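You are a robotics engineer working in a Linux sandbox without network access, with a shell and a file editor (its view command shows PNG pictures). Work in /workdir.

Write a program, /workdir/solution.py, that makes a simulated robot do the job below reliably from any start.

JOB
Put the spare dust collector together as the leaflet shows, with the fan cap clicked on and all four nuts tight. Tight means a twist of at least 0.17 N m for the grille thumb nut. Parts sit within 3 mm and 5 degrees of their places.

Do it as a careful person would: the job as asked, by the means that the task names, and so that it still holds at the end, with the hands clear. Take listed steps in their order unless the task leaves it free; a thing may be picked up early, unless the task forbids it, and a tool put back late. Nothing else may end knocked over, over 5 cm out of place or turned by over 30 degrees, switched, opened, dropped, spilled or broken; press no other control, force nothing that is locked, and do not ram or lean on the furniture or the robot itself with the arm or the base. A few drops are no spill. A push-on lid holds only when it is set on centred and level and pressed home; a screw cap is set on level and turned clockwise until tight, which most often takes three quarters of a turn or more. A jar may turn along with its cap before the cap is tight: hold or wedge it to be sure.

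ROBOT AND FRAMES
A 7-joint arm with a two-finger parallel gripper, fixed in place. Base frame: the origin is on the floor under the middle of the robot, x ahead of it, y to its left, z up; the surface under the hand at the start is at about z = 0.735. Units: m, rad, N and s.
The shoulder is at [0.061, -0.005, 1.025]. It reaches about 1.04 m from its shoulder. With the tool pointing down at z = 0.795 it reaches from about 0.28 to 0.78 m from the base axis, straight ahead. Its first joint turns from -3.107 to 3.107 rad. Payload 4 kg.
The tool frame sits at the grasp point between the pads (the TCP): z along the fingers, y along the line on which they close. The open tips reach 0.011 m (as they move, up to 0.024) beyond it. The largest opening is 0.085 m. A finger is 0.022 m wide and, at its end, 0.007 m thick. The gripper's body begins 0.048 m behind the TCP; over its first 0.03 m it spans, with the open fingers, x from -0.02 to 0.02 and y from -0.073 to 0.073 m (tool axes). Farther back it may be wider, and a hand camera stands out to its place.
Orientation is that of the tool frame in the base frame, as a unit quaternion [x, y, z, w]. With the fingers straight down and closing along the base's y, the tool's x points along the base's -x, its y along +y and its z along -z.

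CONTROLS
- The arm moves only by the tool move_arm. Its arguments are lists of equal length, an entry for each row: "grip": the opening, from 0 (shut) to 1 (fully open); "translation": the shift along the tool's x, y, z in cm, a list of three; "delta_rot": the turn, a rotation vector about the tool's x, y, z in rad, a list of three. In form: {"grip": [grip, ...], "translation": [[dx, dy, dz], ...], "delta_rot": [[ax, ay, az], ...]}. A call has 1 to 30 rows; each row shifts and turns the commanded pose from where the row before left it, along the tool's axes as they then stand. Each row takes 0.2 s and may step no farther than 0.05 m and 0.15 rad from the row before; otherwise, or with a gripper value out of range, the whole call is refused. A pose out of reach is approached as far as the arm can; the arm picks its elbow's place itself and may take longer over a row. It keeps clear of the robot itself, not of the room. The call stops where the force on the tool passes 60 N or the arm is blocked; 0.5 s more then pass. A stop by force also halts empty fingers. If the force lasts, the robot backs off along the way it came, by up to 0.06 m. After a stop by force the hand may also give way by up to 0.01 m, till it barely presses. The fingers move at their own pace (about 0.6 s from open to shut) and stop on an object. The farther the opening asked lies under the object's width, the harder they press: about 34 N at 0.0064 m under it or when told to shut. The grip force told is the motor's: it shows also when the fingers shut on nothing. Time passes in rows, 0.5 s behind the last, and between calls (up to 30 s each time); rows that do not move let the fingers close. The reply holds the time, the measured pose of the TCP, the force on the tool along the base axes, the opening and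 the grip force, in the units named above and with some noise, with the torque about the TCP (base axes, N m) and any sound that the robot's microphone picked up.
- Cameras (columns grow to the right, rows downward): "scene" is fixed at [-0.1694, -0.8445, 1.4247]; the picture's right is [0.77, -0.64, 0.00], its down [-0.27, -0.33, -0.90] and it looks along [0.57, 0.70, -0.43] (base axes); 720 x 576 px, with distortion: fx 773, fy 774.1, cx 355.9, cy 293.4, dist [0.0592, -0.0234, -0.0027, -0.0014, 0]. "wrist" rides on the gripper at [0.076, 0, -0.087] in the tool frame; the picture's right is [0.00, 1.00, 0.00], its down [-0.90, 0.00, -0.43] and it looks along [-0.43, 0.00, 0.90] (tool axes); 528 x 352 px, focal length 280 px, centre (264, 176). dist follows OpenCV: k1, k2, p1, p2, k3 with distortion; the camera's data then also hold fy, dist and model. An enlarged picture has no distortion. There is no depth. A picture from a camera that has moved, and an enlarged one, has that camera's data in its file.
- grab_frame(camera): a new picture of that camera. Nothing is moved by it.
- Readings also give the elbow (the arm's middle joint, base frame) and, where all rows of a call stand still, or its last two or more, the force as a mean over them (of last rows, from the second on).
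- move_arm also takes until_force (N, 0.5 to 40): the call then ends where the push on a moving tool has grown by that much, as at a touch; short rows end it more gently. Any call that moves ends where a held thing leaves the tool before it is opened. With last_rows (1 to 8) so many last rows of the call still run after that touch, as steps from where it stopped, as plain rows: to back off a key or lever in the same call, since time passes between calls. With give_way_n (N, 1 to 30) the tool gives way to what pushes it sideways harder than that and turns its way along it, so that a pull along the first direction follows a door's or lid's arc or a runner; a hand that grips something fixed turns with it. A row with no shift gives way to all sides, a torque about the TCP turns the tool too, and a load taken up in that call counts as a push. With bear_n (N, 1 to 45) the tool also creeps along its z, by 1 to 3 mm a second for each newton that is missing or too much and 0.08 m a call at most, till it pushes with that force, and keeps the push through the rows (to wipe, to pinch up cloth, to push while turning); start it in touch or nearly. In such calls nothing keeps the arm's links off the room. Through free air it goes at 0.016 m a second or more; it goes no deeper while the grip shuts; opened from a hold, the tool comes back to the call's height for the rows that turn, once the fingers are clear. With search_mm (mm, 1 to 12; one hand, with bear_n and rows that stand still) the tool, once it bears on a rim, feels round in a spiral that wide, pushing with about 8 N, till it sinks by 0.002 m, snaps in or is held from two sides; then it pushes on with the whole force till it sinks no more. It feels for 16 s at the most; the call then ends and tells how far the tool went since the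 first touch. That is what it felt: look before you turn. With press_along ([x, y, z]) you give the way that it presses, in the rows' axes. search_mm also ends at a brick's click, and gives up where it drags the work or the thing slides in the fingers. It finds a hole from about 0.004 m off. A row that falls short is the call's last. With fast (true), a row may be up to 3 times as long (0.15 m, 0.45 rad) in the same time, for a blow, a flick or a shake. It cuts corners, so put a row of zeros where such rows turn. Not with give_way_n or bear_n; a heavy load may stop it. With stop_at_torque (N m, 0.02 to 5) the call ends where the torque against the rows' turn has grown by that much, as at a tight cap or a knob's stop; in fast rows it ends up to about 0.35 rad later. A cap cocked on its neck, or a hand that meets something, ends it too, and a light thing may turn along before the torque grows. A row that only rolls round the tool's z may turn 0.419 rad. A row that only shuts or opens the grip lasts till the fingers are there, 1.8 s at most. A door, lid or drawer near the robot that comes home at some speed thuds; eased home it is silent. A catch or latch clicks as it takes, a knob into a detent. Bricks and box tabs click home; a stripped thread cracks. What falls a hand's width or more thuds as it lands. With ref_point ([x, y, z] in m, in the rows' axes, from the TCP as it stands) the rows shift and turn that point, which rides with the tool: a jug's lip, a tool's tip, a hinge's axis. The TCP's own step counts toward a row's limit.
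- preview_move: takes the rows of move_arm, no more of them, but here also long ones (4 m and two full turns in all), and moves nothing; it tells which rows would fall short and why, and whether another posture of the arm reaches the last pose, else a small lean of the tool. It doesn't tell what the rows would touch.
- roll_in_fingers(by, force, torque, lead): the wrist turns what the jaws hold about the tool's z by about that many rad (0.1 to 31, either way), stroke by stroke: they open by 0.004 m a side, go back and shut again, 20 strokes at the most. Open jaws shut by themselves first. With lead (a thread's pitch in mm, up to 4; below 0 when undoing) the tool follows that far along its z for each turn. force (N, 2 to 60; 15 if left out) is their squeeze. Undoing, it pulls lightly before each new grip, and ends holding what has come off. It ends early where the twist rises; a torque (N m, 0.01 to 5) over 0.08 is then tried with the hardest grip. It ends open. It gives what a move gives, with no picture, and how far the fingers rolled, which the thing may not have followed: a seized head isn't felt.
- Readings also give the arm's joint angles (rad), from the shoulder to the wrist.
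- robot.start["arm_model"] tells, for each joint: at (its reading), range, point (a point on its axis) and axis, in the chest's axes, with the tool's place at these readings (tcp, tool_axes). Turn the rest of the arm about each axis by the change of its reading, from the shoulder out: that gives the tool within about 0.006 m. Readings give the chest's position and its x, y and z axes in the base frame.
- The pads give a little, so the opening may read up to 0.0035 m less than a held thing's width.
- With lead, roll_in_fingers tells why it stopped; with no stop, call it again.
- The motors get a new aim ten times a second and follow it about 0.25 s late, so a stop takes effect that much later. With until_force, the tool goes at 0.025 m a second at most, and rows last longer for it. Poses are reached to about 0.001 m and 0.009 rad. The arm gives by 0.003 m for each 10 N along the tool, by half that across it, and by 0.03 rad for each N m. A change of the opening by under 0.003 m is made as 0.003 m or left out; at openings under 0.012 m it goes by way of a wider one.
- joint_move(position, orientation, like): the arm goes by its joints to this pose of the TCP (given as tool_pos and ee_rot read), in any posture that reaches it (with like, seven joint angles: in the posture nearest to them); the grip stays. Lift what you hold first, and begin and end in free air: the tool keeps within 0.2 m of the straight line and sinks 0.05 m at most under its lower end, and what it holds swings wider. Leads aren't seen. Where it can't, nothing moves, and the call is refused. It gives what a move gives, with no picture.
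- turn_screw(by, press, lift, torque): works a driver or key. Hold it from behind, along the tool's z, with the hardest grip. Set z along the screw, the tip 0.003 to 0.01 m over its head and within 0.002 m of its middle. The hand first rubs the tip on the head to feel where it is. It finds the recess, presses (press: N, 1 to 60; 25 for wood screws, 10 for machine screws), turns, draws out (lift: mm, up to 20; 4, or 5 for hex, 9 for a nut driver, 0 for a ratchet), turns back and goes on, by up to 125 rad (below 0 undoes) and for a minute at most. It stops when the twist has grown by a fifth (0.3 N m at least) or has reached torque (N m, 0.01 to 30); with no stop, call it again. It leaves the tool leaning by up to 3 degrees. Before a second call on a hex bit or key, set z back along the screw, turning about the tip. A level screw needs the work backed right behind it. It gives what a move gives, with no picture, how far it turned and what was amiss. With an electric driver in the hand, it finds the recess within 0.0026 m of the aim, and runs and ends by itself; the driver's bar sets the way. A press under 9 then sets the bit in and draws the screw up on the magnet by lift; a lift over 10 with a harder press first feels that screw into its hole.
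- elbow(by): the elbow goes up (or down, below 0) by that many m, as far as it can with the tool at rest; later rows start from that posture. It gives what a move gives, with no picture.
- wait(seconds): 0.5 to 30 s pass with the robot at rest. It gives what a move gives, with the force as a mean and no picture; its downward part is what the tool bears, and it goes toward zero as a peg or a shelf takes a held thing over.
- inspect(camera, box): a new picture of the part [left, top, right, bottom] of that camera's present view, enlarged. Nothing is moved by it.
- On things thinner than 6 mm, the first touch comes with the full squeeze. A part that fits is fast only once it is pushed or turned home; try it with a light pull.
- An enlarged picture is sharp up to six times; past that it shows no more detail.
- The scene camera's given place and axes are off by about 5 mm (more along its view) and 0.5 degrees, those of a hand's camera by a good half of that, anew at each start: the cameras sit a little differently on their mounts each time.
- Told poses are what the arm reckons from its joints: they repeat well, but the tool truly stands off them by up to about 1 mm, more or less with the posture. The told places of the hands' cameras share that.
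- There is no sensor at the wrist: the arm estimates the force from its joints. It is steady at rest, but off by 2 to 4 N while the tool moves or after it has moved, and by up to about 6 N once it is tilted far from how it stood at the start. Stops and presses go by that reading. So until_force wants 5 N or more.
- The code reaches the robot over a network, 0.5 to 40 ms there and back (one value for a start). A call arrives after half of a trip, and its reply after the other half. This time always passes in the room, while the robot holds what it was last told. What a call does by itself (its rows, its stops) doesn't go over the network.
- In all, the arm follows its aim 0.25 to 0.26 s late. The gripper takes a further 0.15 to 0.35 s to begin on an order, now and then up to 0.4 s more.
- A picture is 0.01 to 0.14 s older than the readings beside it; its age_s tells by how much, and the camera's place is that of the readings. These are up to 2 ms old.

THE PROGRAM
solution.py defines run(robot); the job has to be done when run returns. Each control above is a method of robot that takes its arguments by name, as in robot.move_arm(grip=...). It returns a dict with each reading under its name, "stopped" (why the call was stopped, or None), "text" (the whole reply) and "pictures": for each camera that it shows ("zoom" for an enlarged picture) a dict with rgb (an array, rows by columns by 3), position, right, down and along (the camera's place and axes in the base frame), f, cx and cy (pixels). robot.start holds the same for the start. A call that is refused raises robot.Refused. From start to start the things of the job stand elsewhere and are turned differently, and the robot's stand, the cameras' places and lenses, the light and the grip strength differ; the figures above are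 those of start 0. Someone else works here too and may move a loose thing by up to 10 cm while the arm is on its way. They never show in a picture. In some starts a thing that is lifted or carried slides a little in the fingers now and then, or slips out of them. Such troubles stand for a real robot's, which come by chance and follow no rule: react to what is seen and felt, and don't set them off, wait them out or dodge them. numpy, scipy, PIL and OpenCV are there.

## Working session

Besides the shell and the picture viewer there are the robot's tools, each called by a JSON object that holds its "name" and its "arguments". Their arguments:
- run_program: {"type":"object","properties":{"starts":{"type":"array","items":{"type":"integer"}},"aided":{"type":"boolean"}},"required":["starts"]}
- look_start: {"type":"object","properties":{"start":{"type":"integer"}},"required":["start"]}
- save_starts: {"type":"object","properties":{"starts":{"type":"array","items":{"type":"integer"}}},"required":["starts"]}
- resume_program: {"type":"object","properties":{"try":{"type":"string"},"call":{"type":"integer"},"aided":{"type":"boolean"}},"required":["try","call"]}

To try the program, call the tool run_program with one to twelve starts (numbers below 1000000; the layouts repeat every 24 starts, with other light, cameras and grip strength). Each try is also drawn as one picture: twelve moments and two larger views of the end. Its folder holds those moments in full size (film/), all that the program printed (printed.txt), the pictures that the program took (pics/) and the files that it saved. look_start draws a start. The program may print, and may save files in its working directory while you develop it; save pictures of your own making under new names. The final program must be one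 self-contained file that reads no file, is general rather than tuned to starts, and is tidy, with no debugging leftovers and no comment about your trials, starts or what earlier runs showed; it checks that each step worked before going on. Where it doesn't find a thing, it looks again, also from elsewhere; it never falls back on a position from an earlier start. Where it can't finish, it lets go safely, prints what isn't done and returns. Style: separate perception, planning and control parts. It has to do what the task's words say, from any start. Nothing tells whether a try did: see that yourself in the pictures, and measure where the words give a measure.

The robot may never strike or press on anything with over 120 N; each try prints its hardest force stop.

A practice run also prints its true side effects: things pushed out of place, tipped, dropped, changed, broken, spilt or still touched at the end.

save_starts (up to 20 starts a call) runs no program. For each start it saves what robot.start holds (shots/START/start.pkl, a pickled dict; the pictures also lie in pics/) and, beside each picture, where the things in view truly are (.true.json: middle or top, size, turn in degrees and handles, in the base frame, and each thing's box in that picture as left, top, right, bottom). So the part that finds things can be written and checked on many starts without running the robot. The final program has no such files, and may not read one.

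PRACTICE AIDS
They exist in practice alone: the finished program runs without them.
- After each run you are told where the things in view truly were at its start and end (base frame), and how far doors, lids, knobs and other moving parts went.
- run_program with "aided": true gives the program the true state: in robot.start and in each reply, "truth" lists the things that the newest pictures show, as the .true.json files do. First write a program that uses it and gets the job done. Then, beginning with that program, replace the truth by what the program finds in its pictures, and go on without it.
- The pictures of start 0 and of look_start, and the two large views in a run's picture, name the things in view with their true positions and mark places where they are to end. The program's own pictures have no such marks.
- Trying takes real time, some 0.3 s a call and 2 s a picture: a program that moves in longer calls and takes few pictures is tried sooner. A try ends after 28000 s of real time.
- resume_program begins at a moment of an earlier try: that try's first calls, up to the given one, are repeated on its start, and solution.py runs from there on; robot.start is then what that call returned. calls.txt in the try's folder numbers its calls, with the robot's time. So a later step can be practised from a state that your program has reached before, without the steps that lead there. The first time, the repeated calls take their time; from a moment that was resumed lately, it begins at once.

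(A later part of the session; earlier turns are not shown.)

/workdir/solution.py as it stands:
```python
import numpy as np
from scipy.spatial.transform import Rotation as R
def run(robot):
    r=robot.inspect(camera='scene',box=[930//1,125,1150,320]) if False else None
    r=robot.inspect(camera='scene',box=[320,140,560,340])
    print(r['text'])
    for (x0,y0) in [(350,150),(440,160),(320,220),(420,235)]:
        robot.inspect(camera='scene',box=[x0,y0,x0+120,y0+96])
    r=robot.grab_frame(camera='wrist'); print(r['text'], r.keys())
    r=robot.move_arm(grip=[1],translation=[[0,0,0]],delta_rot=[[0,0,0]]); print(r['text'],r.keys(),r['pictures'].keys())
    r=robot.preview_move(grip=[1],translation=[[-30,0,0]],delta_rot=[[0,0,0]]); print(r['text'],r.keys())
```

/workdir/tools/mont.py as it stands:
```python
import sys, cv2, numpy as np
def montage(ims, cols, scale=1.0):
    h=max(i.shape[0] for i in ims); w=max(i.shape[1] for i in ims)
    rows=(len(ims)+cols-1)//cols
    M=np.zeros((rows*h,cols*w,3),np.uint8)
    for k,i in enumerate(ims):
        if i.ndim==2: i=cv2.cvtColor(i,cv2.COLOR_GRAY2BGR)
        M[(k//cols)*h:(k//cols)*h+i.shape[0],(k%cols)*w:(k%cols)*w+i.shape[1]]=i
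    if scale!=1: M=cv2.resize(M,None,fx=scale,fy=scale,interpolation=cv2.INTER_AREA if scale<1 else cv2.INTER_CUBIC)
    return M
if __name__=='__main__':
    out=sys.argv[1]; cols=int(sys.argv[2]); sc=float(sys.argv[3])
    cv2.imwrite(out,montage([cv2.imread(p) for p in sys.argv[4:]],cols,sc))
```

View /workdir/view/m.png

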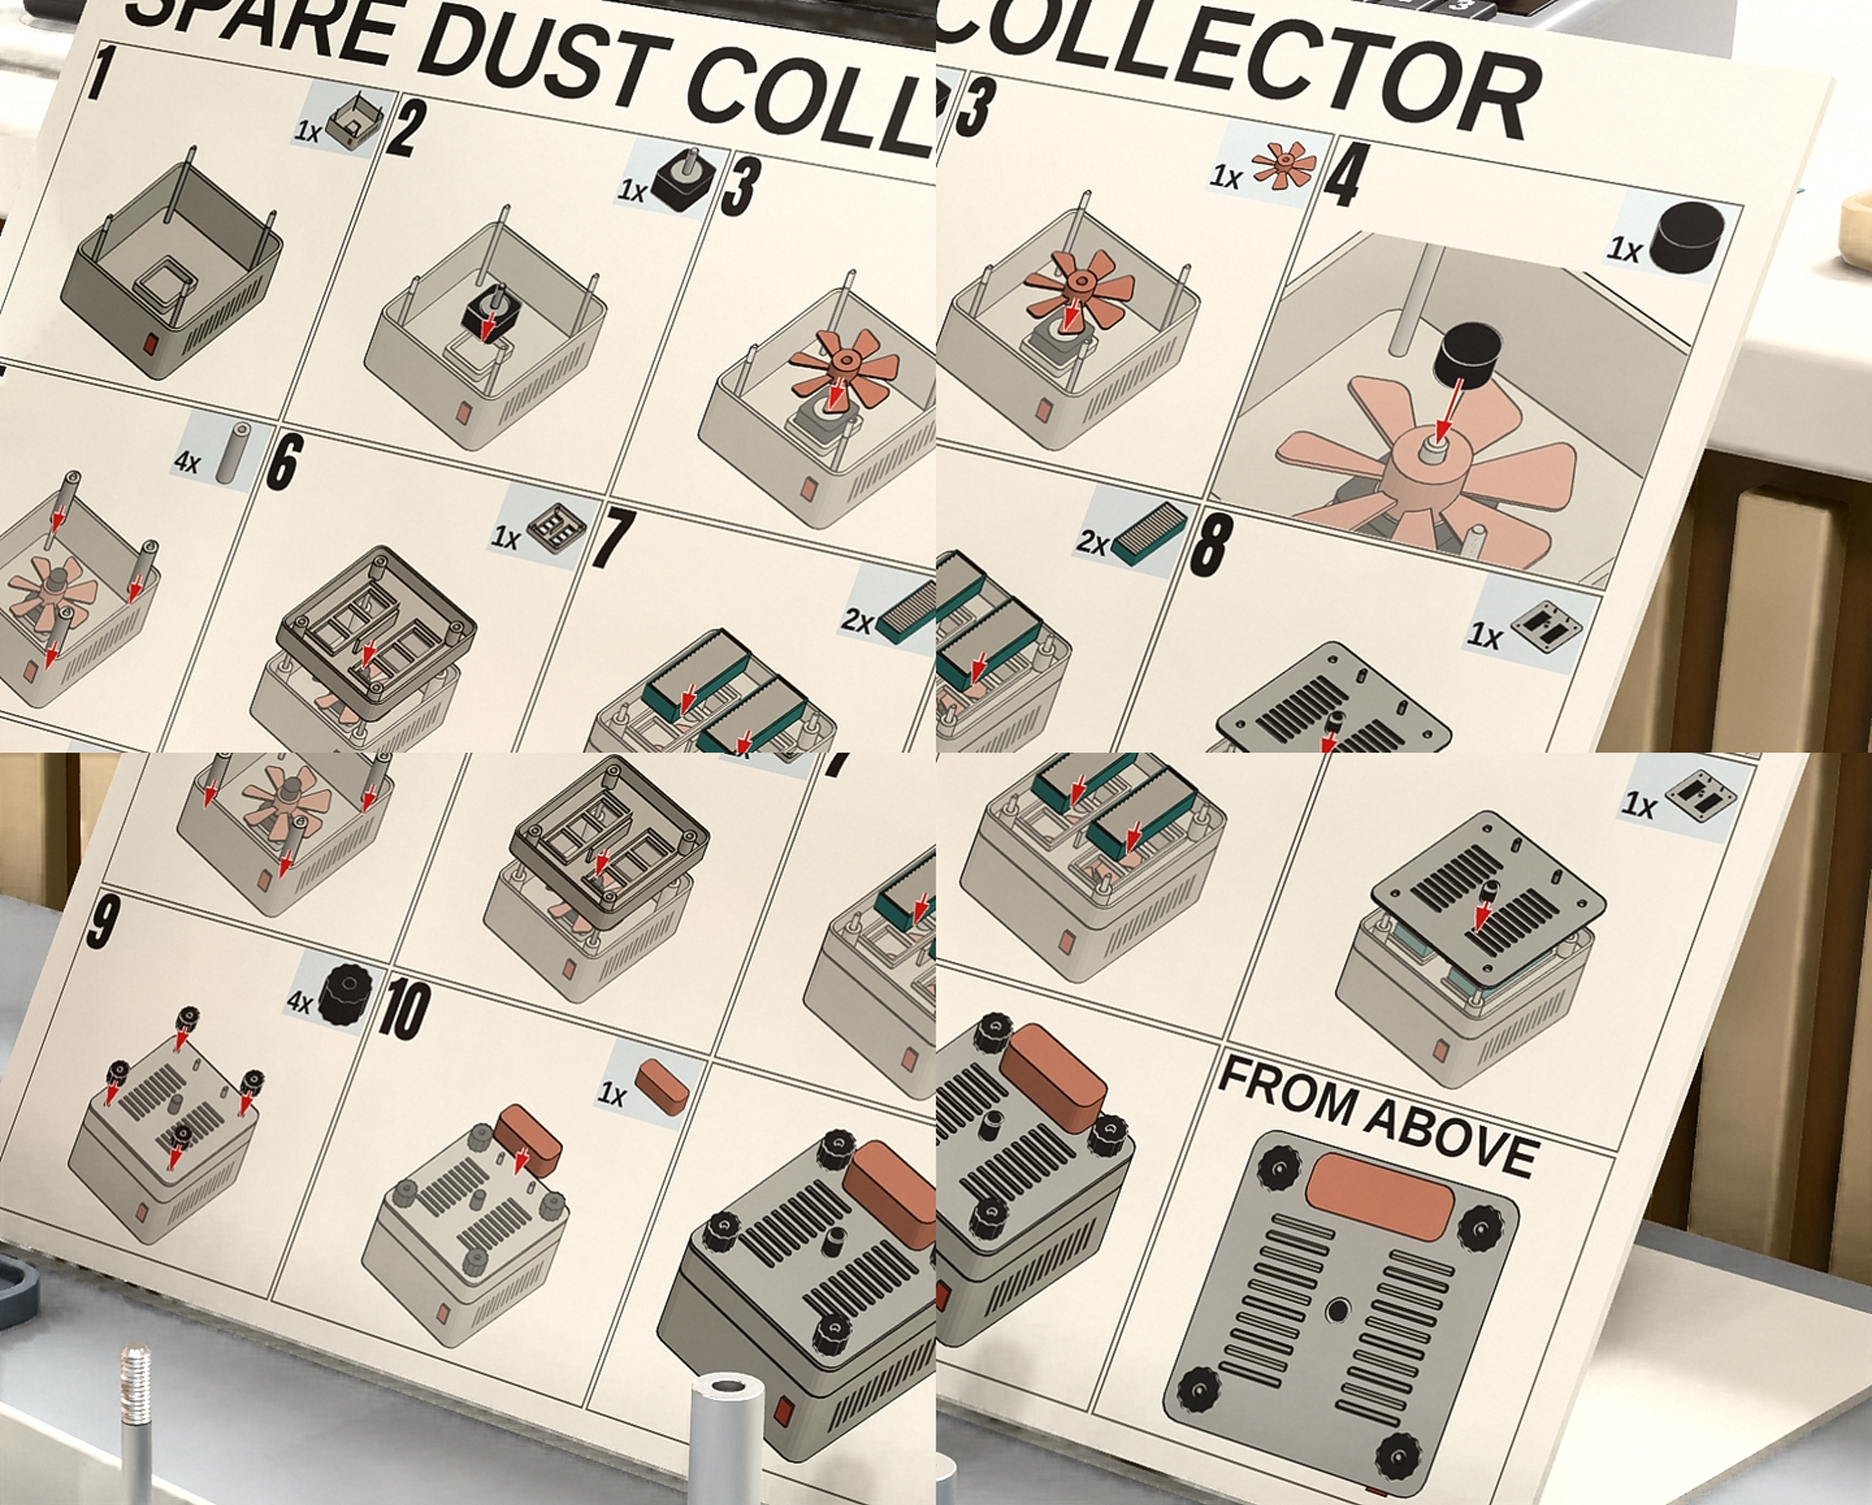

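```bash
cd /workdir; python3 - <<'E'
import json,pickle,collections,numpy as np
D=collections.defaultdict(list)
for s in range(24):
    st=pickle.load(open(f'shots/{s}/start.pkl','rb'))
    T={}
    for c in ('scene','wrist'):
        for t in json.load(open(f'shots/{s}/pics/000_{c}.true.json'))['things']:
            T[(t['name'],tuple(t['centre']))]=t
    for k,t in T.items(): D[k[0]].append((s,t))
    if s<3: print(st['arm_model'])
for n,l in D.items():
    print(n, ' '.join(f"{s}:{np.hypot(t['centre'][0]-0.06,t['centre'][1]):.2f}" for s,t in l))
E
python3 tools/mont.py view/m.png 4 0.68 shots/{7,8,9,10,11,12,13,14,15,16,17,18,19,20,21,22}/pics/000_scene.png
```

```text
{'at': [0.20054, 0.32847, -0.49026, 1.41284, 0.15341, 1.43658, 2.45254], 'range': [[-3.05433, 3.05433], [-2.19911, 2.19911], [-3.05433, 3.05433], [0.03491, 2.53073], [-3.05433, 3.05433], [-2.04204, 2.04204], [-3.05433, 3.05433]], 'point': [[0.06, 0.0, -0.1284], [0.0611, -0.0053, 0.0], [0.1288, 0.002, 0.1991], [0.1914, 0.0205, 0.3992], [0.347, 0.1567, 0.3727], [0.428, 0.2236, 0.3587], [0.4281, 0.224, 0.1912]], 'axis': [[0.0, 0.0, 1.0], [-0.1991, 0.98, 0.0], [-0.3161, -0.0642, -0.9465], [-0.6124, 0.7758, 0.1519], [-0.7653, -0.63, 0.1321], [-0.6355, 0.7721, 0.0005], [-0.0011, -0.0015, 1.0]], 'slides': [False, False, False, False, False, False, False], 'tcp': [0.4282, 0.2242, 0.0492], 'tool_axes': [[-1.0, 0.0004, -0.0011], [0.0004, 1.0, 0.0015], [0.0011, 0.0015, -1.0]]}
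{'at': [-0.14399, 0.5236, -0.77318, 1.18787, 0.35675, 1.56294, 2.57977], 'range': [[-3.05433, 3.05433], [-2.19911, 2.19911], [-3.05433, 3.05433], [0.03491, 2.53073], [-3.05433, 3.05433], [-2.04204, 2.04204], [-3.05433, 3.05433]], 'point': [[0.06, 0.0, -0.1284], [0.0592, -0.0053, 0.0], [0.1624, -0.0267, 0.1822], [0.2633, -0.0368, 0.3666], [0.4367, 0.0791, 0.3671], [0.5263, 0.1356, 0.3662], [0.5262, 0.1357, 0.1988]], 'axis': [[0.0, 0.0, 1.0], [0.1436, 0.9896, 0.0], [-0.4948, 0.0718, -0.866], [-0.4958, 0.7952, 0.3492], [-0.8469, -0.5317, 0.0083], [-0.5317, 0.8469, -0.0001], [0.0003, 0.0003, 1.0]], 'slides': [False, False, False, False, False, False, False], 'tcp': [0.5261, 0.1356, 0.0567], 'tool_axes': [[-1.0, 0.0011, 0.0003], [0.0011, 1.0, -0.0003], [-0.0003, -0.0003, -1.0]]}
{'at': [0.84317, 0.2515, 0.00157, 1.44478, -0.00035, 1.44478, 2.30034], 'range': [[-3.05433, 3.05433], [-2.19911, 2.19911], [-3.05433, 3.05433], [0.03491, 2.53073], [-3.05433, 3.05433], [-2.04204, 2.04204], [-3.05433, 3.05433]], 'point': [[0.06, 0.0, -0.1284], [0.064, -0.0036, 0.0], [0.1036, 0.0313, 0.2038], [0.1337, 0.0746, 0.4075], [0.2667, 0.2331, 0.3814], [0.3365, 0.3116, 0.3682], [0.3365, 0.3118, 0.2007]], 'axis': [[0.0, 0.0, 1.0], [-0.7468, 0.6651, 0.0], [-0.1655, -0.1858, -0.9685], [-0.7458, 0.6662, -0.0004], [-0.661, -0.7399, 0.1252], [-0.7458, 0.6662, 0.0], [-0.0004, -0.0004, 1.0]], 'slides': [False, False, False, False, False, False, False], 'tcp': [0.3365, 0.3118, 0.0587], 'tool_axes': [[-1.0, -0.0004, -0.0004], [-0.0004, 1.0, 0.0004], [0.0004, 0.0004, -1.0]]}
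dust collector housing 0:0.62 1:0.51 2:0.53 3:0.57 4:0.63 5:0.59 6:0.59 7:0.54 8:0.49 9:0.65 10:0.54 11:0.59 12:0.60 13:0.60 14:0.55 15:0.50 16:0.56 17:0.47 18:0.66 19:0.57 20:0.66 21:0.56 22:0.54 23:0.55
fan motor 0:0.64 1:0.55 2:0.68 3:0.74 4:0.71 5:0.49 6:0.45 7:0.50 8:0.48 9:0.58 10:0.67 11:0.57 12:0.65 13:0.61 14:0.62 15:0.72 16:0.53 17:0.47 18:0.64 19:0.42 20:0.72 21:0.58 22:0.54 23:0.54
fan wheel 0:0.75 1:0.73 2:0.73 3:0.71 4:0.78 5:0.65 6:0.70 7:0.73 8:0.64 9:0.71 10:0.74 11:0.74 12:0.71 13:0.73 14:0.70 15:0.71 16:0.78 17:0.70 18:0.73 19:0.64 20:0.83 21:0.70 22:0.78 23:0.70
spacer sleeve 0:0.65 0:0.67 0:0.73 0:0.58 1:0.66 1:0.64 1:0.69 1:0.57 2:0.65 2:0.70 2:0.73 2:0.67 3:0.67 3:0.60 3:0.70 3:0.72 4:0.62 4:0.53 4:0.73 4:0.54 5:0.72 5:0.56 5:0.72 5:0.65 6:0.72 6:0.64 6:0.60 6:0.69 7:0.54 7:0.55 7:0.69 7:0.65 8:0.73 8:0.78 8:0.68 8:0.70 9:0.65 9:0.73 9:0.77 9:0.64 10:0.71 10:0.69 10:0.68 10:0.62 11:0.56 11:0.56 11:0.69 11:0.67 12:0.72 12:0.53 12:0.71 12:0.70 13:0.58 13:0.58 13:0.69 13:0.58 14:0.68 14:0.72 14:0.70 14:0.63 15:0.70 15:0.59 15:0.67 15:0.64 16:0.72 16:0.53 16:0.60 16:0.63 17:0.62 17:0.60 17:0.70 17:0.74 18:0.65 18:0.67 18:0.75 18:0.52 19:0.66 19:0.75 19:0.68 19:0.62 20:0.72 20:0.59 20:0.64 20:0.66 21:0.65 21:0.64 21:0.72 21:0.66 22:0.64 22:0.59 22:0.59 22:0.66 23:0.68 23:0.64 23:0.57 23:0.53
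filter frame 0:0.87 1:0.84 2:0.84 3:0.84 4:0.82 5:0.81 6:0.81 7:0.84 8:0.72 9:0.77 10:0.84 11:0.87 12:0.87 13:0.84 14:0.81 15:0.84 16:0.85 17:0.81 18:0.85 19:0.78 20:0.98 21:0.81 22:0.91 23:0.74
pleated filter 0:0.78 0:0.48 1:0.74 1:0.54 2:0.48 2:0.56 3:0.52 3:0.55 4:0.68 4:0.54 5:0.72 5:0.58 6:0.68 6:0.61 7:0.74 7:0.54 8:0.57 8:0.69 9:0.45 9:0.68 10:0.76 10:0.63 11:0.74 11:0.48 12:0.82 12:0.55 13:0.74 13:0.56 14:0.70 14:0.55 15:0.47 15:0.57 16:0.67 16:0.49 17:0.69 17:0.59 18:0.74 18:0.58 19:0.52 19:0.61 20:0.67 20:0.49 21:0.61 21:0.50 22:0.86 22:0.49 23:0.44 23:0.57
slotted grille 0:0.71 1:0.68 2:0.70 3:0.74 4:0.74 5:0.74 6:0.74 7:0.66 8:0.85 9:0.85 10:0.74 11:0.73 12:0.76 13:0.68 14:0.74 15:0.68 16:0.65 17:0.73 18:0.76 19:0.72 20:0.69 21:0.70 22:0.65 23:0.79
wrist rest 0:0.82 1:0.80 2:0.80 3:0.80 4:0.85 5:0.78 6:0.78 7:0.80 8:0.73 9:0.79 10:0.81 11:0.83 12:0.83 13:0.80 14:0.78 15:0.80 16:0.85 17:0.78 18:0.82 19:0.76 20:0.91 21:0.78 22:0.85 23:0.81
fan cap 0:0.72 1:0.65 2:0.73 3:0.66 4:0.55 5:0.39 6:0.60 7:0.52 8:0.38 9:0.65 10:0.56 11:0.52 12:0.47 13:0.65 14:0.51 15:0.66 16:0.63 17:0.60 18:0.70 19:0.51 20:0.60 21:0.65 22:0.63 23:0.46
grille thumb nut 0:0.52 0:0.54 0:0.46 1:0.54 1:0.69 1:0.48 2:0.54 2:0.54 2:0.33 3:0.54 3:0.70 3:0.51 4:0.52 4:0.61 4:0.37 5:0.54 5:0.58 5:0.44 6:0.54 6:0.56 6:0.52 7:0.45 7:0.65 7:0.52 8:0.59 8:0.65 8:0.62 9:0.66 9:0.69 9:0.58 10:0.59 10:0.60 10:0.54 11:0.52 11:0.53 11:0.48 12:0.48 12:0.52 12:0.41 13:0.53 13:0.63 13:0.37 14:0.59 14:0.66 14:0.54 15:0.53 15:0.72 15:0.36 16:0.70 16:0.53 16:0.41 17:0.53 17:0.56 17:0.53 18:0.58 18:0.59 18:0.51 19:0.55 19:0.49 19:0.51 20:0.55 20:0.72 20:0.50 21:0.54 21:0.56 21:0.55 22:0.53 22:0.53 22:0.49 23:0.66 23:0.63 23:0.36
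```

View /workdir/view/m.png

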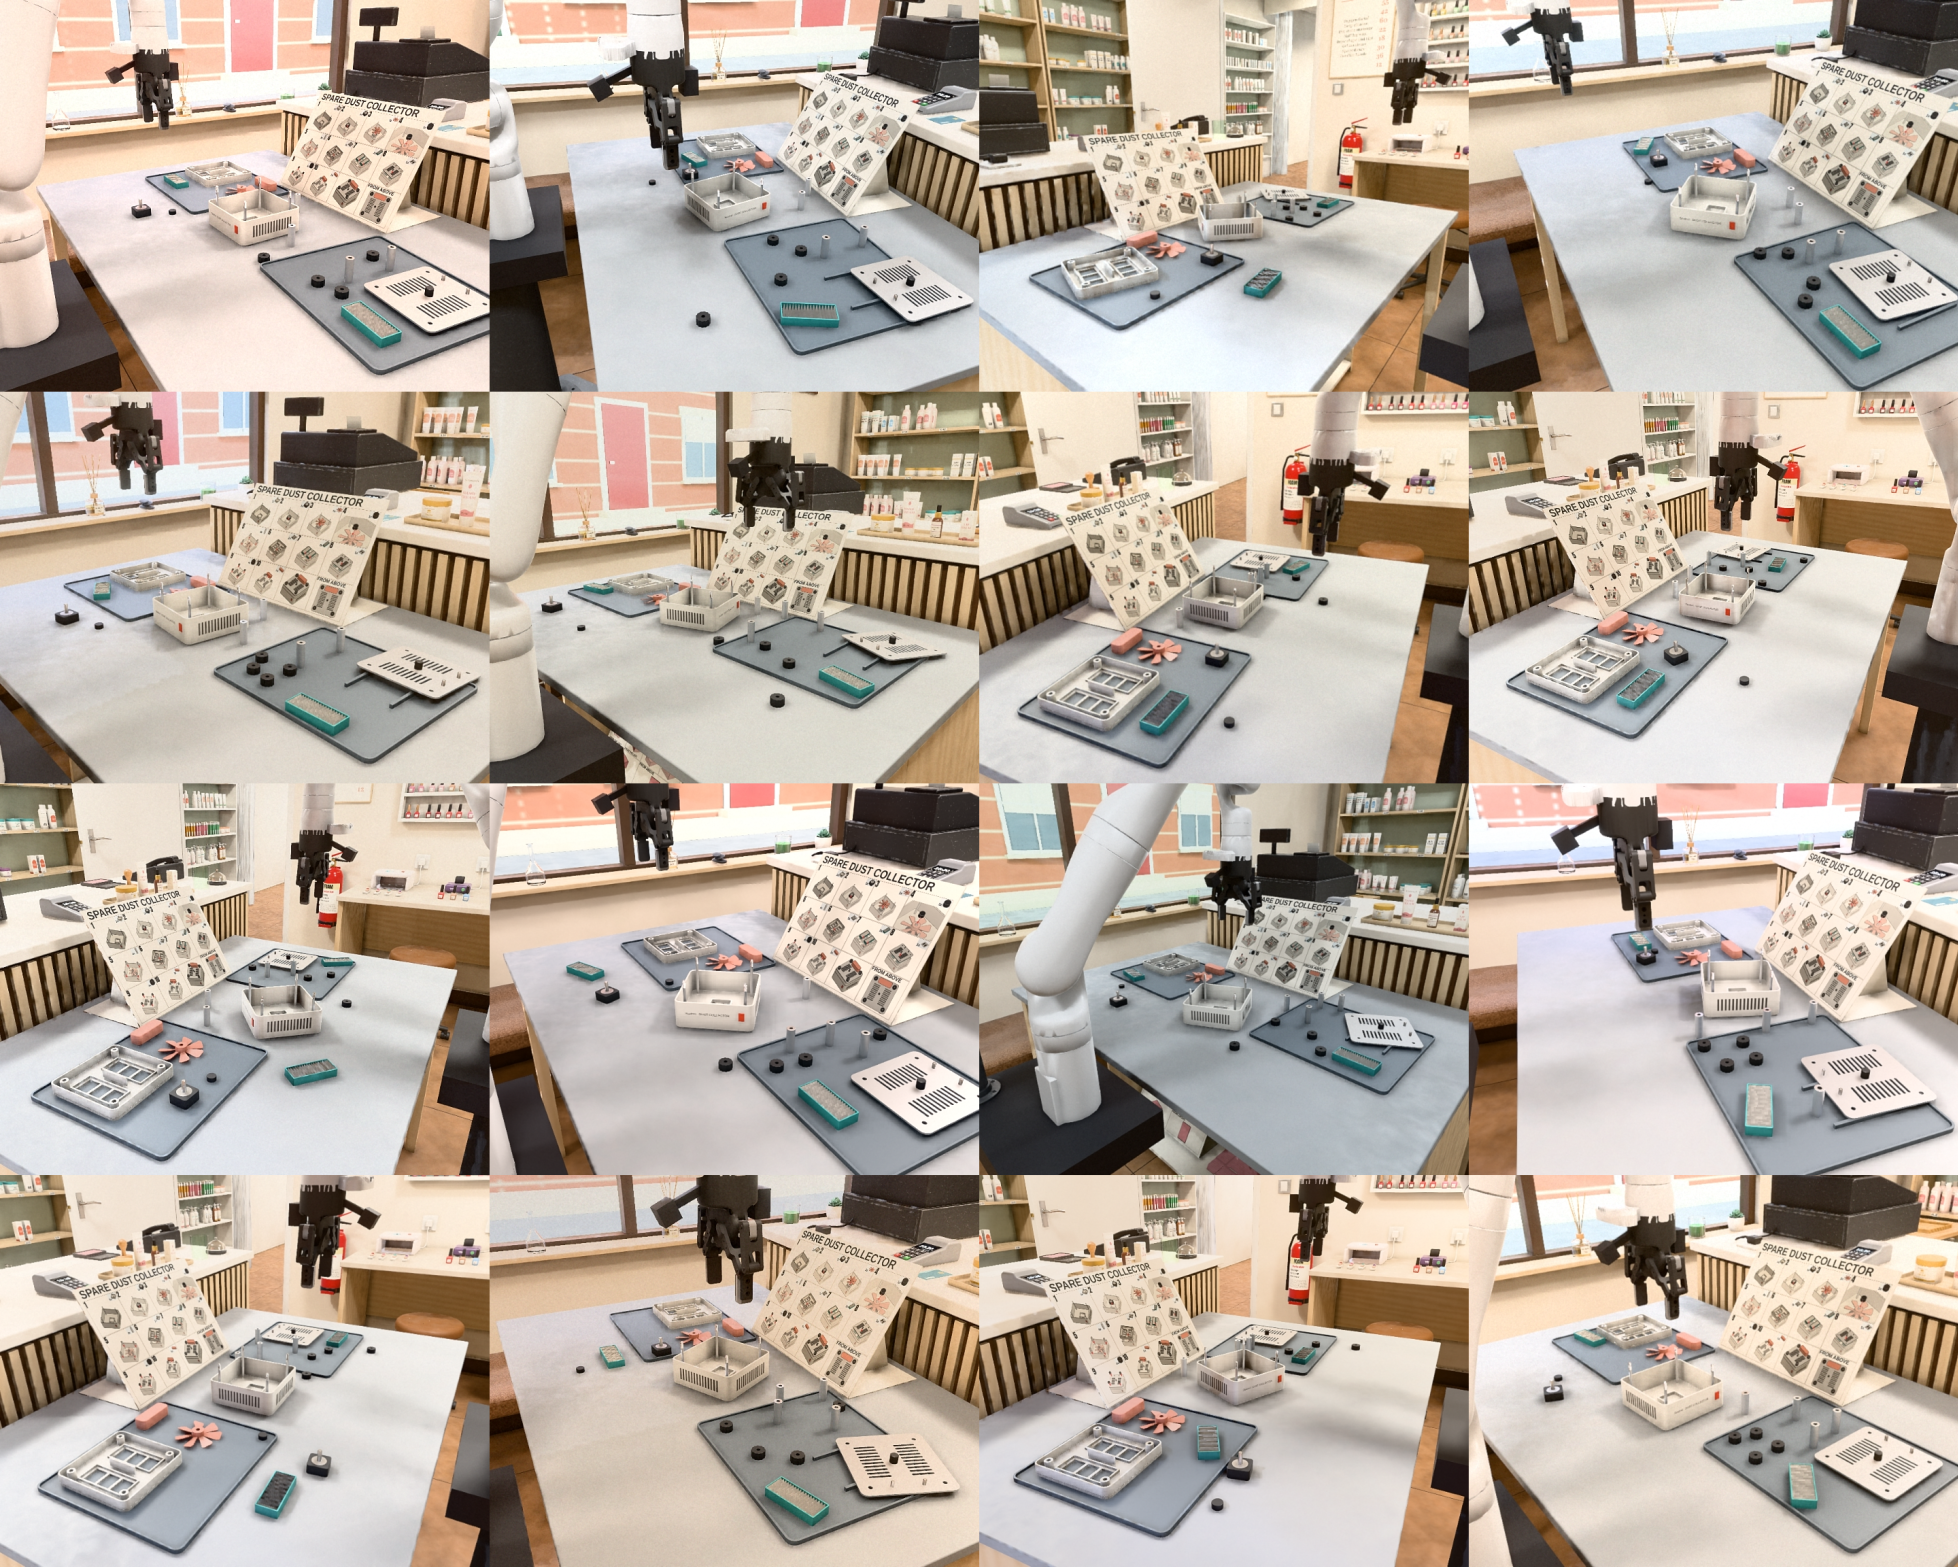

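```bash
cd /workdir; python3 - <<'E'
import pickle,numpy as np
from scipy.spatial.transform import Rotation as R
for s in range(8):
    st=pickle.load(open(f'shots/{s}/start.pkl','rb'))
    w=st['pictures']['wrist']; am=st['arm_model']
    Rt=np.array(am['tool_axes']).T; C=np.array(st['chest axes']).T; Rt=C@Rt
    Rc=np.array([w['right'],w['down'],w['along']]).T
    print(Rt.T@(w['position']-np.array(st['tool_pos'])), (Rt.T@Rc).T.round(4).tolist())
E
mkdir -p src; cat > src/explore_lib.py <<'E'
import numpy as np, math, json, pickle
from scipy.spatial.transform import Rotation as Rot
R0=np.diag([-1.,1.,-1.])
def rz(a): return Rot.from_rotvec([0,0,a]).as_matrix()
def rv(v): return Rot.from_rotvec(v).as_matrix()
def lg(M): return Rot.from_matrix(M).as_rotvec()
class Kin:
    def __init__(s,start):
        m=start['arm_model']; C=np.array(start['chest axes']).T; c=np.array(start['chest position'])
        s.at=np.array(m['at']); s.lim=np.array(m['range'])
        s.pt=np.array(m['point'])@C.T+c; s.ax=np.array(m['axis'])@C.T; s.ax/=np.linalg.norm(s.ax,axis=1)[:,None]
        s.p0=C@np.array(m['tcp'])+c; s.R0=Rot.from_matrix(C@np.array(m['tool_axes']).T).as_matrix()
    def fk(s,q):
        Rm=np.eye(3); t=np.zeros(3); P=[];A=[]
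        for i in range(7):
            P.append(Rm@s.pt[i]+t); A.append(Rm@s.ax[i])
            Ri=rv(s.ax[i]*(q[i]-s.at[i])); t=t+Rm@(s.pt[i]-Ri@s.pt[i]); Rm=Rm@Ri
        return Rm@s.p0+t, Rm@s.R0, np.array(P), np.array(A)
    def ik(s,p,Rm):
        w=p-0.31*Rm[:,2]; az=math.atan2(w[1],w[0]-0.06)
        q=np.array([az,0.7,0,1.2,0,1.2,0.])
        _,R1,_,_=s.fk(q); x=R1.T@Rm[:,0]; q[6]=-math.atan2(x[1],x[0])
        free=[0,1,3,4,5,6]
        for it in range(80):
            pp,RR,P,A=s.fk(q); e=np.r_[p-pp,0.3*lg(Rm@RR.T)]
            if np.linalg.norm(e)<1e-5: break
            J=np.vstack([np.cross(A,pp-P).T,0.3*A.T])[:,free]
            d=J.T@np.linalg.solve(J@J.T+1e-4*np.eye(6),e); d*=min(1,0.4/np.abs(d).max())
            q[free]+=d; q[3]=max(q[3],0.1)
        q[6]=(q[6]+np.pi)%(2*np.pi)-np.pi
        return q,np.linalg.norm(e)
class Arm:
    def __init__(s,robot):
        s.r=robot; s.k=Kin(robot.start); s.take(robot.start); s.grip=1.0
    def take(s,r):
        s.last=r
        if 'tool_pos' in r:
            s.p=np.array(r['tool_pos']); s.R=Rot.from_quat(r['ee_rot']).as_matrix(); s.q=np.array(r['joint angles'])
        if r.get('stopped'): print('STOPPED',r['stopped'])
        return r
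    def jmove(s,p,Rm):
        q,e=s.k.ik(np.array(p),Rm)
        r=s.take(s.r.joint_move(position=list(map(float,p)),orientation=Rot.from_matrix(Rm).as_quat().tolist(),like=np.clip(q,-3.05,3.05).tolist()))
        print('jmove',np.round(p,3),'err',np.round((s.p-p)*1000,1),np.round(lg(s.R@Rm.T),4),'q',s.q,'ik',q.round(2),round(e,4),'t',r['t'])
        return r
    def line(s,p,Rm=None,step=0.04,grip=None,**kw):
        if Rm is None: Rm=s.R
        if grip is not None: s.grip=grip
        p=np.array(p); w=lg(s.R.T@Rm); n=max(1,int(math.ceil(max(np.linalg.norm(p-s.p)/step,np.linalg.norm(w)/0.14))))
        T=[];D=[];Rc=s.R
        for i in range(n):
            T.append((Rc.T@(p-s.p)/n*100).tolist()); D.append((w/n).tolist()); Rc=Rc@rv(w/n)
        r=s.take(s.r.move_arm(grip=[s.grip]*n,translation=T,delta_rot=D,**kw))
        print('line',np.round(p,4),'err',np.round((s.p-p)*1000,1),np.round(lg(s.R@Rm.T),4),'q',s.q,'F',r['wrist_force'],'w',r['width'],r['finger_force'],'t',r['t'])
        return r
CAM_P=np.array([0.076,0,-0.087]); CAM_R=np.array([[0,1,0],[-0.9027,0,-0.4303],[-0.4303,0,0.9027]]).T
def zoom_at(robot,arm,pt,half):
    Rc=arm.R@CAM_R; pc=arm.p+arm.R@CAM_P; v=Rc.T@(np.array(pt)-pc)
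    u=264+279.5*v[0]/v[2]; w=176+279.5*v[1]/v[2]; h=max(279.5*half/v[2],30)
    box=[max(0,int(u-1.5*h)),max(0,int(w-h)),min(528,int(u+1.5*h)),min(352,int(w+h))]
    r=robot.inspect(camera='wrist',box=box); print('zoom',box,r['pictures']['zoom']['rgb'].shape,r['pictures']['zoom']['f']); return r
E
cat src/explore_lib.py > solution.py; cat >> solution.py <<'E'
def run(robot):
    a=Arm(robot); T={}
    for t in robot.start['truth']: T.setdefault(t['name'],[]).append(t)
    print({k:len(v) for k,v in T.items()})
    def view(name,k,half,dist,els,yaw_rel=-0.5):
        c=np.array(T[name][k]['centre']); az=math.atan2(c[1],c[0]-0.06)
        for tilt in els:
            Rm=rz(az+yaw_rel)@rv([0,-tilt,0])@R0
            Rc=Rm@CAM_R; d=Rc@np.array([0,-0.2,1.]); d/=np.linalg.norm(d)
            p=c-dist*d-Rm@CAM_P
            try:
                a.jmove(p,Rm); print(name,tilt); zoom_at(robot,a,c,half)
            except robot.Refused as e: print('refused',name,tilt,e)
    view('dust collector housing',0,0.12,0.30,[-0.25,0.4])
    view('fan motor',0,0.035,0.22,[0.0,0.7])
    view('fan wheel',0,0.055,0.22,[0.1,0.7])
    view('fan cap',0,0.02,0.22,[0.1,0.7])
    view('wrist rest',0,0.05,0.25,[0.3,0.7])
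    view('filter frame',0,0.11,0.28,[0.3,0.7])
    view('pleated filter',0,0.055,0.22,[-0.2,0.5])
    view('grille thumb nut',0,0.02,0.22,[-0.2,0.7])
    view('spacer sleeve',0,0.035,0.22,[0.0,0.7])
    view('slotted grille',0,0.11,0.28,[0.0,0.7])
E
```

```text
[ 7.63058278e-02  6.72800000e-05 -8.56840858e-02] [[-0.0008, 1.0, 0.0004], [-0.9032, -0.0004, -0.4291], [-0.4291, -0.0007, 0.9032]]
[ 0.07622622  0.00026005 -0.08547725] [[-0.0, 1.0, 0.0003], [-0.9021, 0.0001, -0.4316], [-0.4316, -0.0004, 0.9021]]
[ 0.07626576  0.00016472 -0.08553048] [[-0.0009, 1.0, -0.0002], [-0.9028, -0.0009, -0.43], [-0.43, -0.0002, 0.9028]]
[ 0.07654904  0.00030808 -0.08574596] [[-0.0002, 1.0, 0.0], [-0.9021, -0.0002, -0.4315], [-0.4315, -0.0001, 0.9022]]
[ 0.07637466  0.00030832 -0.08602292] [[0.0015, 1.0, 0.0004], [-0.9023, 0.0015, -0.4312], [-0.4312, 0.0003, 0.9023]]
[ 7.62602926e-02  2.37199280e-05 -8.57468125e-02] [[0.0003, 1.0, -0.0002], [-0.9027, 0.0002, -0.4302], [-0.4302, 0.0004, 0.9027]]
[ 0.07606058  0.00020779 -0.08604683] [[-0.0014, 1.0, 0.0001], [-0.9028, -0.0012, -0.4301], [-0.4301, -0.0007, 0.9028]]
[ 0.07614918  0.00010854 -0.08584575] [[-0.0001, 1.0, -0.0008], [-0.9029, -0.0005, -0.43], [-0.43, 0.0006, 0.9029]]
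```

{"name": "run_program", "arguments": {"starts": [2], "aided": true}}

```text
start 2: the program ran to its end; ended at 76 s after 38 calls; force stops 0; side effects: none; picture: runs/004_start2/film.png
truly, at the start (base frame, m): dust collector housing middle [0.567, 0.168, 0.784], turned 174.0 degrees; fan motor middle [0.537, 0.488, 0.76], turned -1.0 degrees; fan wheel middle [0.679, 0.379, 0.748], turned -90.0 degrees; spacer sleeve middle [0.705, 0.009, 0.76], turned 166.0 degrees; spacer sleeve middle [0.747, -0.13, 0.764], turned 175.0 degrees; spacer sleeve middle [0.781, 0.078, 0.76], turned -62.0 degrees; spacer sleeve middle [0.711, -0.139, 0.764], turned -32.0 degrees; filter frame middle [0.695, 0.548, 0.75], turned -90.0 degrees; pleated filter middle [0.42, 0.322, 0.743], turned -139.0 degrees; pleated filter middle [0.553, -0.265, 0.747], turned 0.0 degrees; slotted grille middle [0.706, -0.272, 0.756], turned 107.0 degrees; wrist rest middle [0.763, 0.382, 0.751], turned -90.0 degrees; fan cap middle [0.548, 0.547, 0.744], turned -149.0 degrees; grille thumb nut middle [0.593, -0.048, 0.746], turned -90.0 degrees; grille thumb nut middle [0.593, -0.106, 0.746], turned -90.0 degrees; grille thumb nut middle [0.392, -0.024, 0.742], turned 128.0 degrees
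truly, at the end (base frame, m): dust collector housing middle [0.567, 0.168, 0.784], turned 174.0 degrees; fan motor middle [0.537, 0.488, 0.76], turned -1.0 degrees; fan wheel middle [0.679, 0.379, 0.748], turned -90.0 degrees; spacer sleeve middle [0.705, 0.009, 0.76], turned 166.0 degrees; spacer sleeve middle [0.747, -0.13, 0.764], turned 175.0 degrees; spacer sleeve middle [0.781, 0.078, 0.76], turned -62.0 degrees; spacer sleeve middle [0.711, -0.139, 0.764], turned -32.0 degrees; filter frame middle [0.695, 0.548, 0.75], turned -90.0 degrees; pleated filter middle [0.42, 0.322, 0.743], turned -139.0 degrees; pleated filter middle [0.553, -0.265, 0.747], turned 0.0 degrees; slotted grille middle [0.706, -0.272, 0.756], turned 107.0 degrees; wrist rest middle [0.763, 0.382, 0.751], turned -90.0 degrees; fan cap middle [0.548, 0.547, 0.744], turned -149.0 degrees; grille thumb nut middle [0.593, -0.048, 0.746], turned -90.0 degrees; grille thumb nut middle [0.593, -0.106, 0.746], turned -90.0 degrees; grille thumb nut middle [0.392, -0.024, 0.742], turned 128.0 degrees
 1.124 -0.042  0.471  0.204  1.295  2.529] ik [0.58 1.13 0.   0.46 0.17 1.3  2.53] 0.0 t 37.6
wrist rest 0.3
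zoom [177, 62, 348, 176] (352, 528, 3) 863.0
jmove [0.674 0.382 0.879] err [-0.4 -0.2  0.8] [-0.0024 -0.0042 -0.0029] q [ 0.744  0.84  -0.003  1.379  0.948  0.583  1.665] ik [0.74 0.84 0.   1.38 0.93 0.58 1.68] 0.0 t 40.8
wrist rest 0.7
zoom [179, 61, 350, 175] (352, 528, 3) 863.0
refused filter frame 0.3 it found no way there; nothing moved
jmove [0.584 0.524 0.896] err [-0.1  0.2 -0.3] [-0.0019 -0.0022 -0.0016] q [ 0.967  0.859 -0.007  1.274  0.852  0.644  1.777] ik [0.97 0.86 0.   1.28 0.84 0.64 1.79] 0.0 t 42.2
filter frame 0.7
zoom [96, 7, 432, 232] (352, 528, 3) 437.3
jmove [0.466 0.333 0.862] err [-0.3 -0.4  0.6] [0.0009 0.0018 0.0019] q [ 0.639  0.806  0.005  1.26  -0.089  1.262  2.773] ik [ 0.64  0.81  0.    1.26 -0.08  1.26  2.77] 0.0 t 45.8
pleated filter -0.2
zoom [157, 49, 370, 191] (352, 528, 3) 692.9
jmove [0.38  0.313 0.864] err [0.2 0.5 0.3] [-0.0042  0.0013 -0.0032] q [ 1.004  0.424 -0.007  2.187  1.145  0.386  1.307] ik [1.01 0.42 0.   2.2  1.17 0.37 1.29] 0.0 t 50.8
pleated filter 0.5
zoom [157, 48, 371, 191] (352, 528, 3) 688.0
jmove [ 0.632 -0.074  0.865] err [-0.1 -0.2  0.4] [-0.0007 -0.0031  0.0027] q [-1.730e-01  9.270e-01  2.000e-03  9.950e-01 -8.200e-02  1.401e+00
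  2.751e+00] ik [-0.17  0.93  0.    0.99 -0.08  1.4   2.75] 0.0 t 55.7
grille thumb nut -0.2
zoom [219, 89, 309, 149] (352, 528, 3) 1639.8
jmove [ 0.539 -0.012  0.857] err [0.5 0.1 0.1] [-0.003   0.0012  0.0011] q [ 0.295  0.536 -0.01   2.231  1.758  0.543  0.599] ik [0.3  0.54 0.   2.23 1.77 0.54 0.59] 0.0 t 62.6
grille thumb nut 0.7
zoom [218, 89, 308, 149] (352, 528, 3) 1639.8
jmove [ 0.725 -0.001  0.886] err [-0.3  0.1 -0. ] [-0.0029 -0.0034  0.0014] q [-0.017  1.004 -0.049  0.747  0.044  1.389  2.642] ik [-0.    1.    0.    0.74  0.    1.4   2.66] 0.0 t 69.3
spacer sleeve 0.0
zoom [196, 74, 332, 165] (352, 528, 3) 1081.2
jmove [0.648 0.039 0.871] err [ 0.2  0.6 -0.3] [-0.0023  0.0023 -0.0009] q [0.311 0.637 0.002 1.88  1.388 0.489 1.112] ik [0.31 0.64 0.   1.88 1.4  0.48 1.1 ] 0.0 t 74.5
spacer sleeve 0.7
zoom [195, 75, 331, 165] (352, 528, 3) 1085.1
refused slotted grille 0.0 it found no way there; nothing moved
jmove [ 0.636 -0.183  0.902] err [-0.1 -0.5  0.7] [-0.0011 -0.002   0.0001] q [-0.056  0.606  0.012  1.794  1.176  0.538  1.321] ik [-0.06  0.61  0.    1.79  1.18  0.54  1.32] 0.0 t 76.4
slotted grille 0.7
zoom [96, 6, 432, 230] (352, 528, 3) 439.2
```

```bash
cd /workdir; grep -v "^jmove\|^zoom" runs/004_start2/printed.txt | head -30; python3 tools/mont.py view/m.png 3 1.2 $(ls runs/004_start2/pics/*zoom.png | head -9);  python3 tools/mont.py view/m2.png 3 1.2 $(ls runs/004_start2/pics/*zoom.png | tail -n +10)
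```

```text
{'dust collector housing': 1, 'fan motor': 1, 'fan wheel': 1, 'spacer sleeve': 4, 'filter frame': 1, 'pleated filter': 2, 'slotted grille': 1, 'wrist rest': 1, 'fan cap': 1, 'grille thumb nut': 3}
dust collector housing -0.25
dust collector housing 0.4
fan motor 0.0
fan motor 0.7
fan wheel 0.1
fan wheel 0.7
fan cap 0.1
fan cap 0.7
wrist rest 0.3
wrist rest 0.7
refused filter frame 0.3 it found no way there; nothing moved
filter frame 0.7
pleated filter -0.2
pleated filter 0.5
  2.751e+00] ik [-0.17  0.93  0.    0.99 -0.08  1.4   2.75] 0.0 t 55.7
grille thumb nut -0.2
grille thumb nut 0.7
spacer sleeve 0.0
spacer sleeve 0.7
refused slotted grille 0.0 it found no way there; nothing moved
slotted grille 0.7
```

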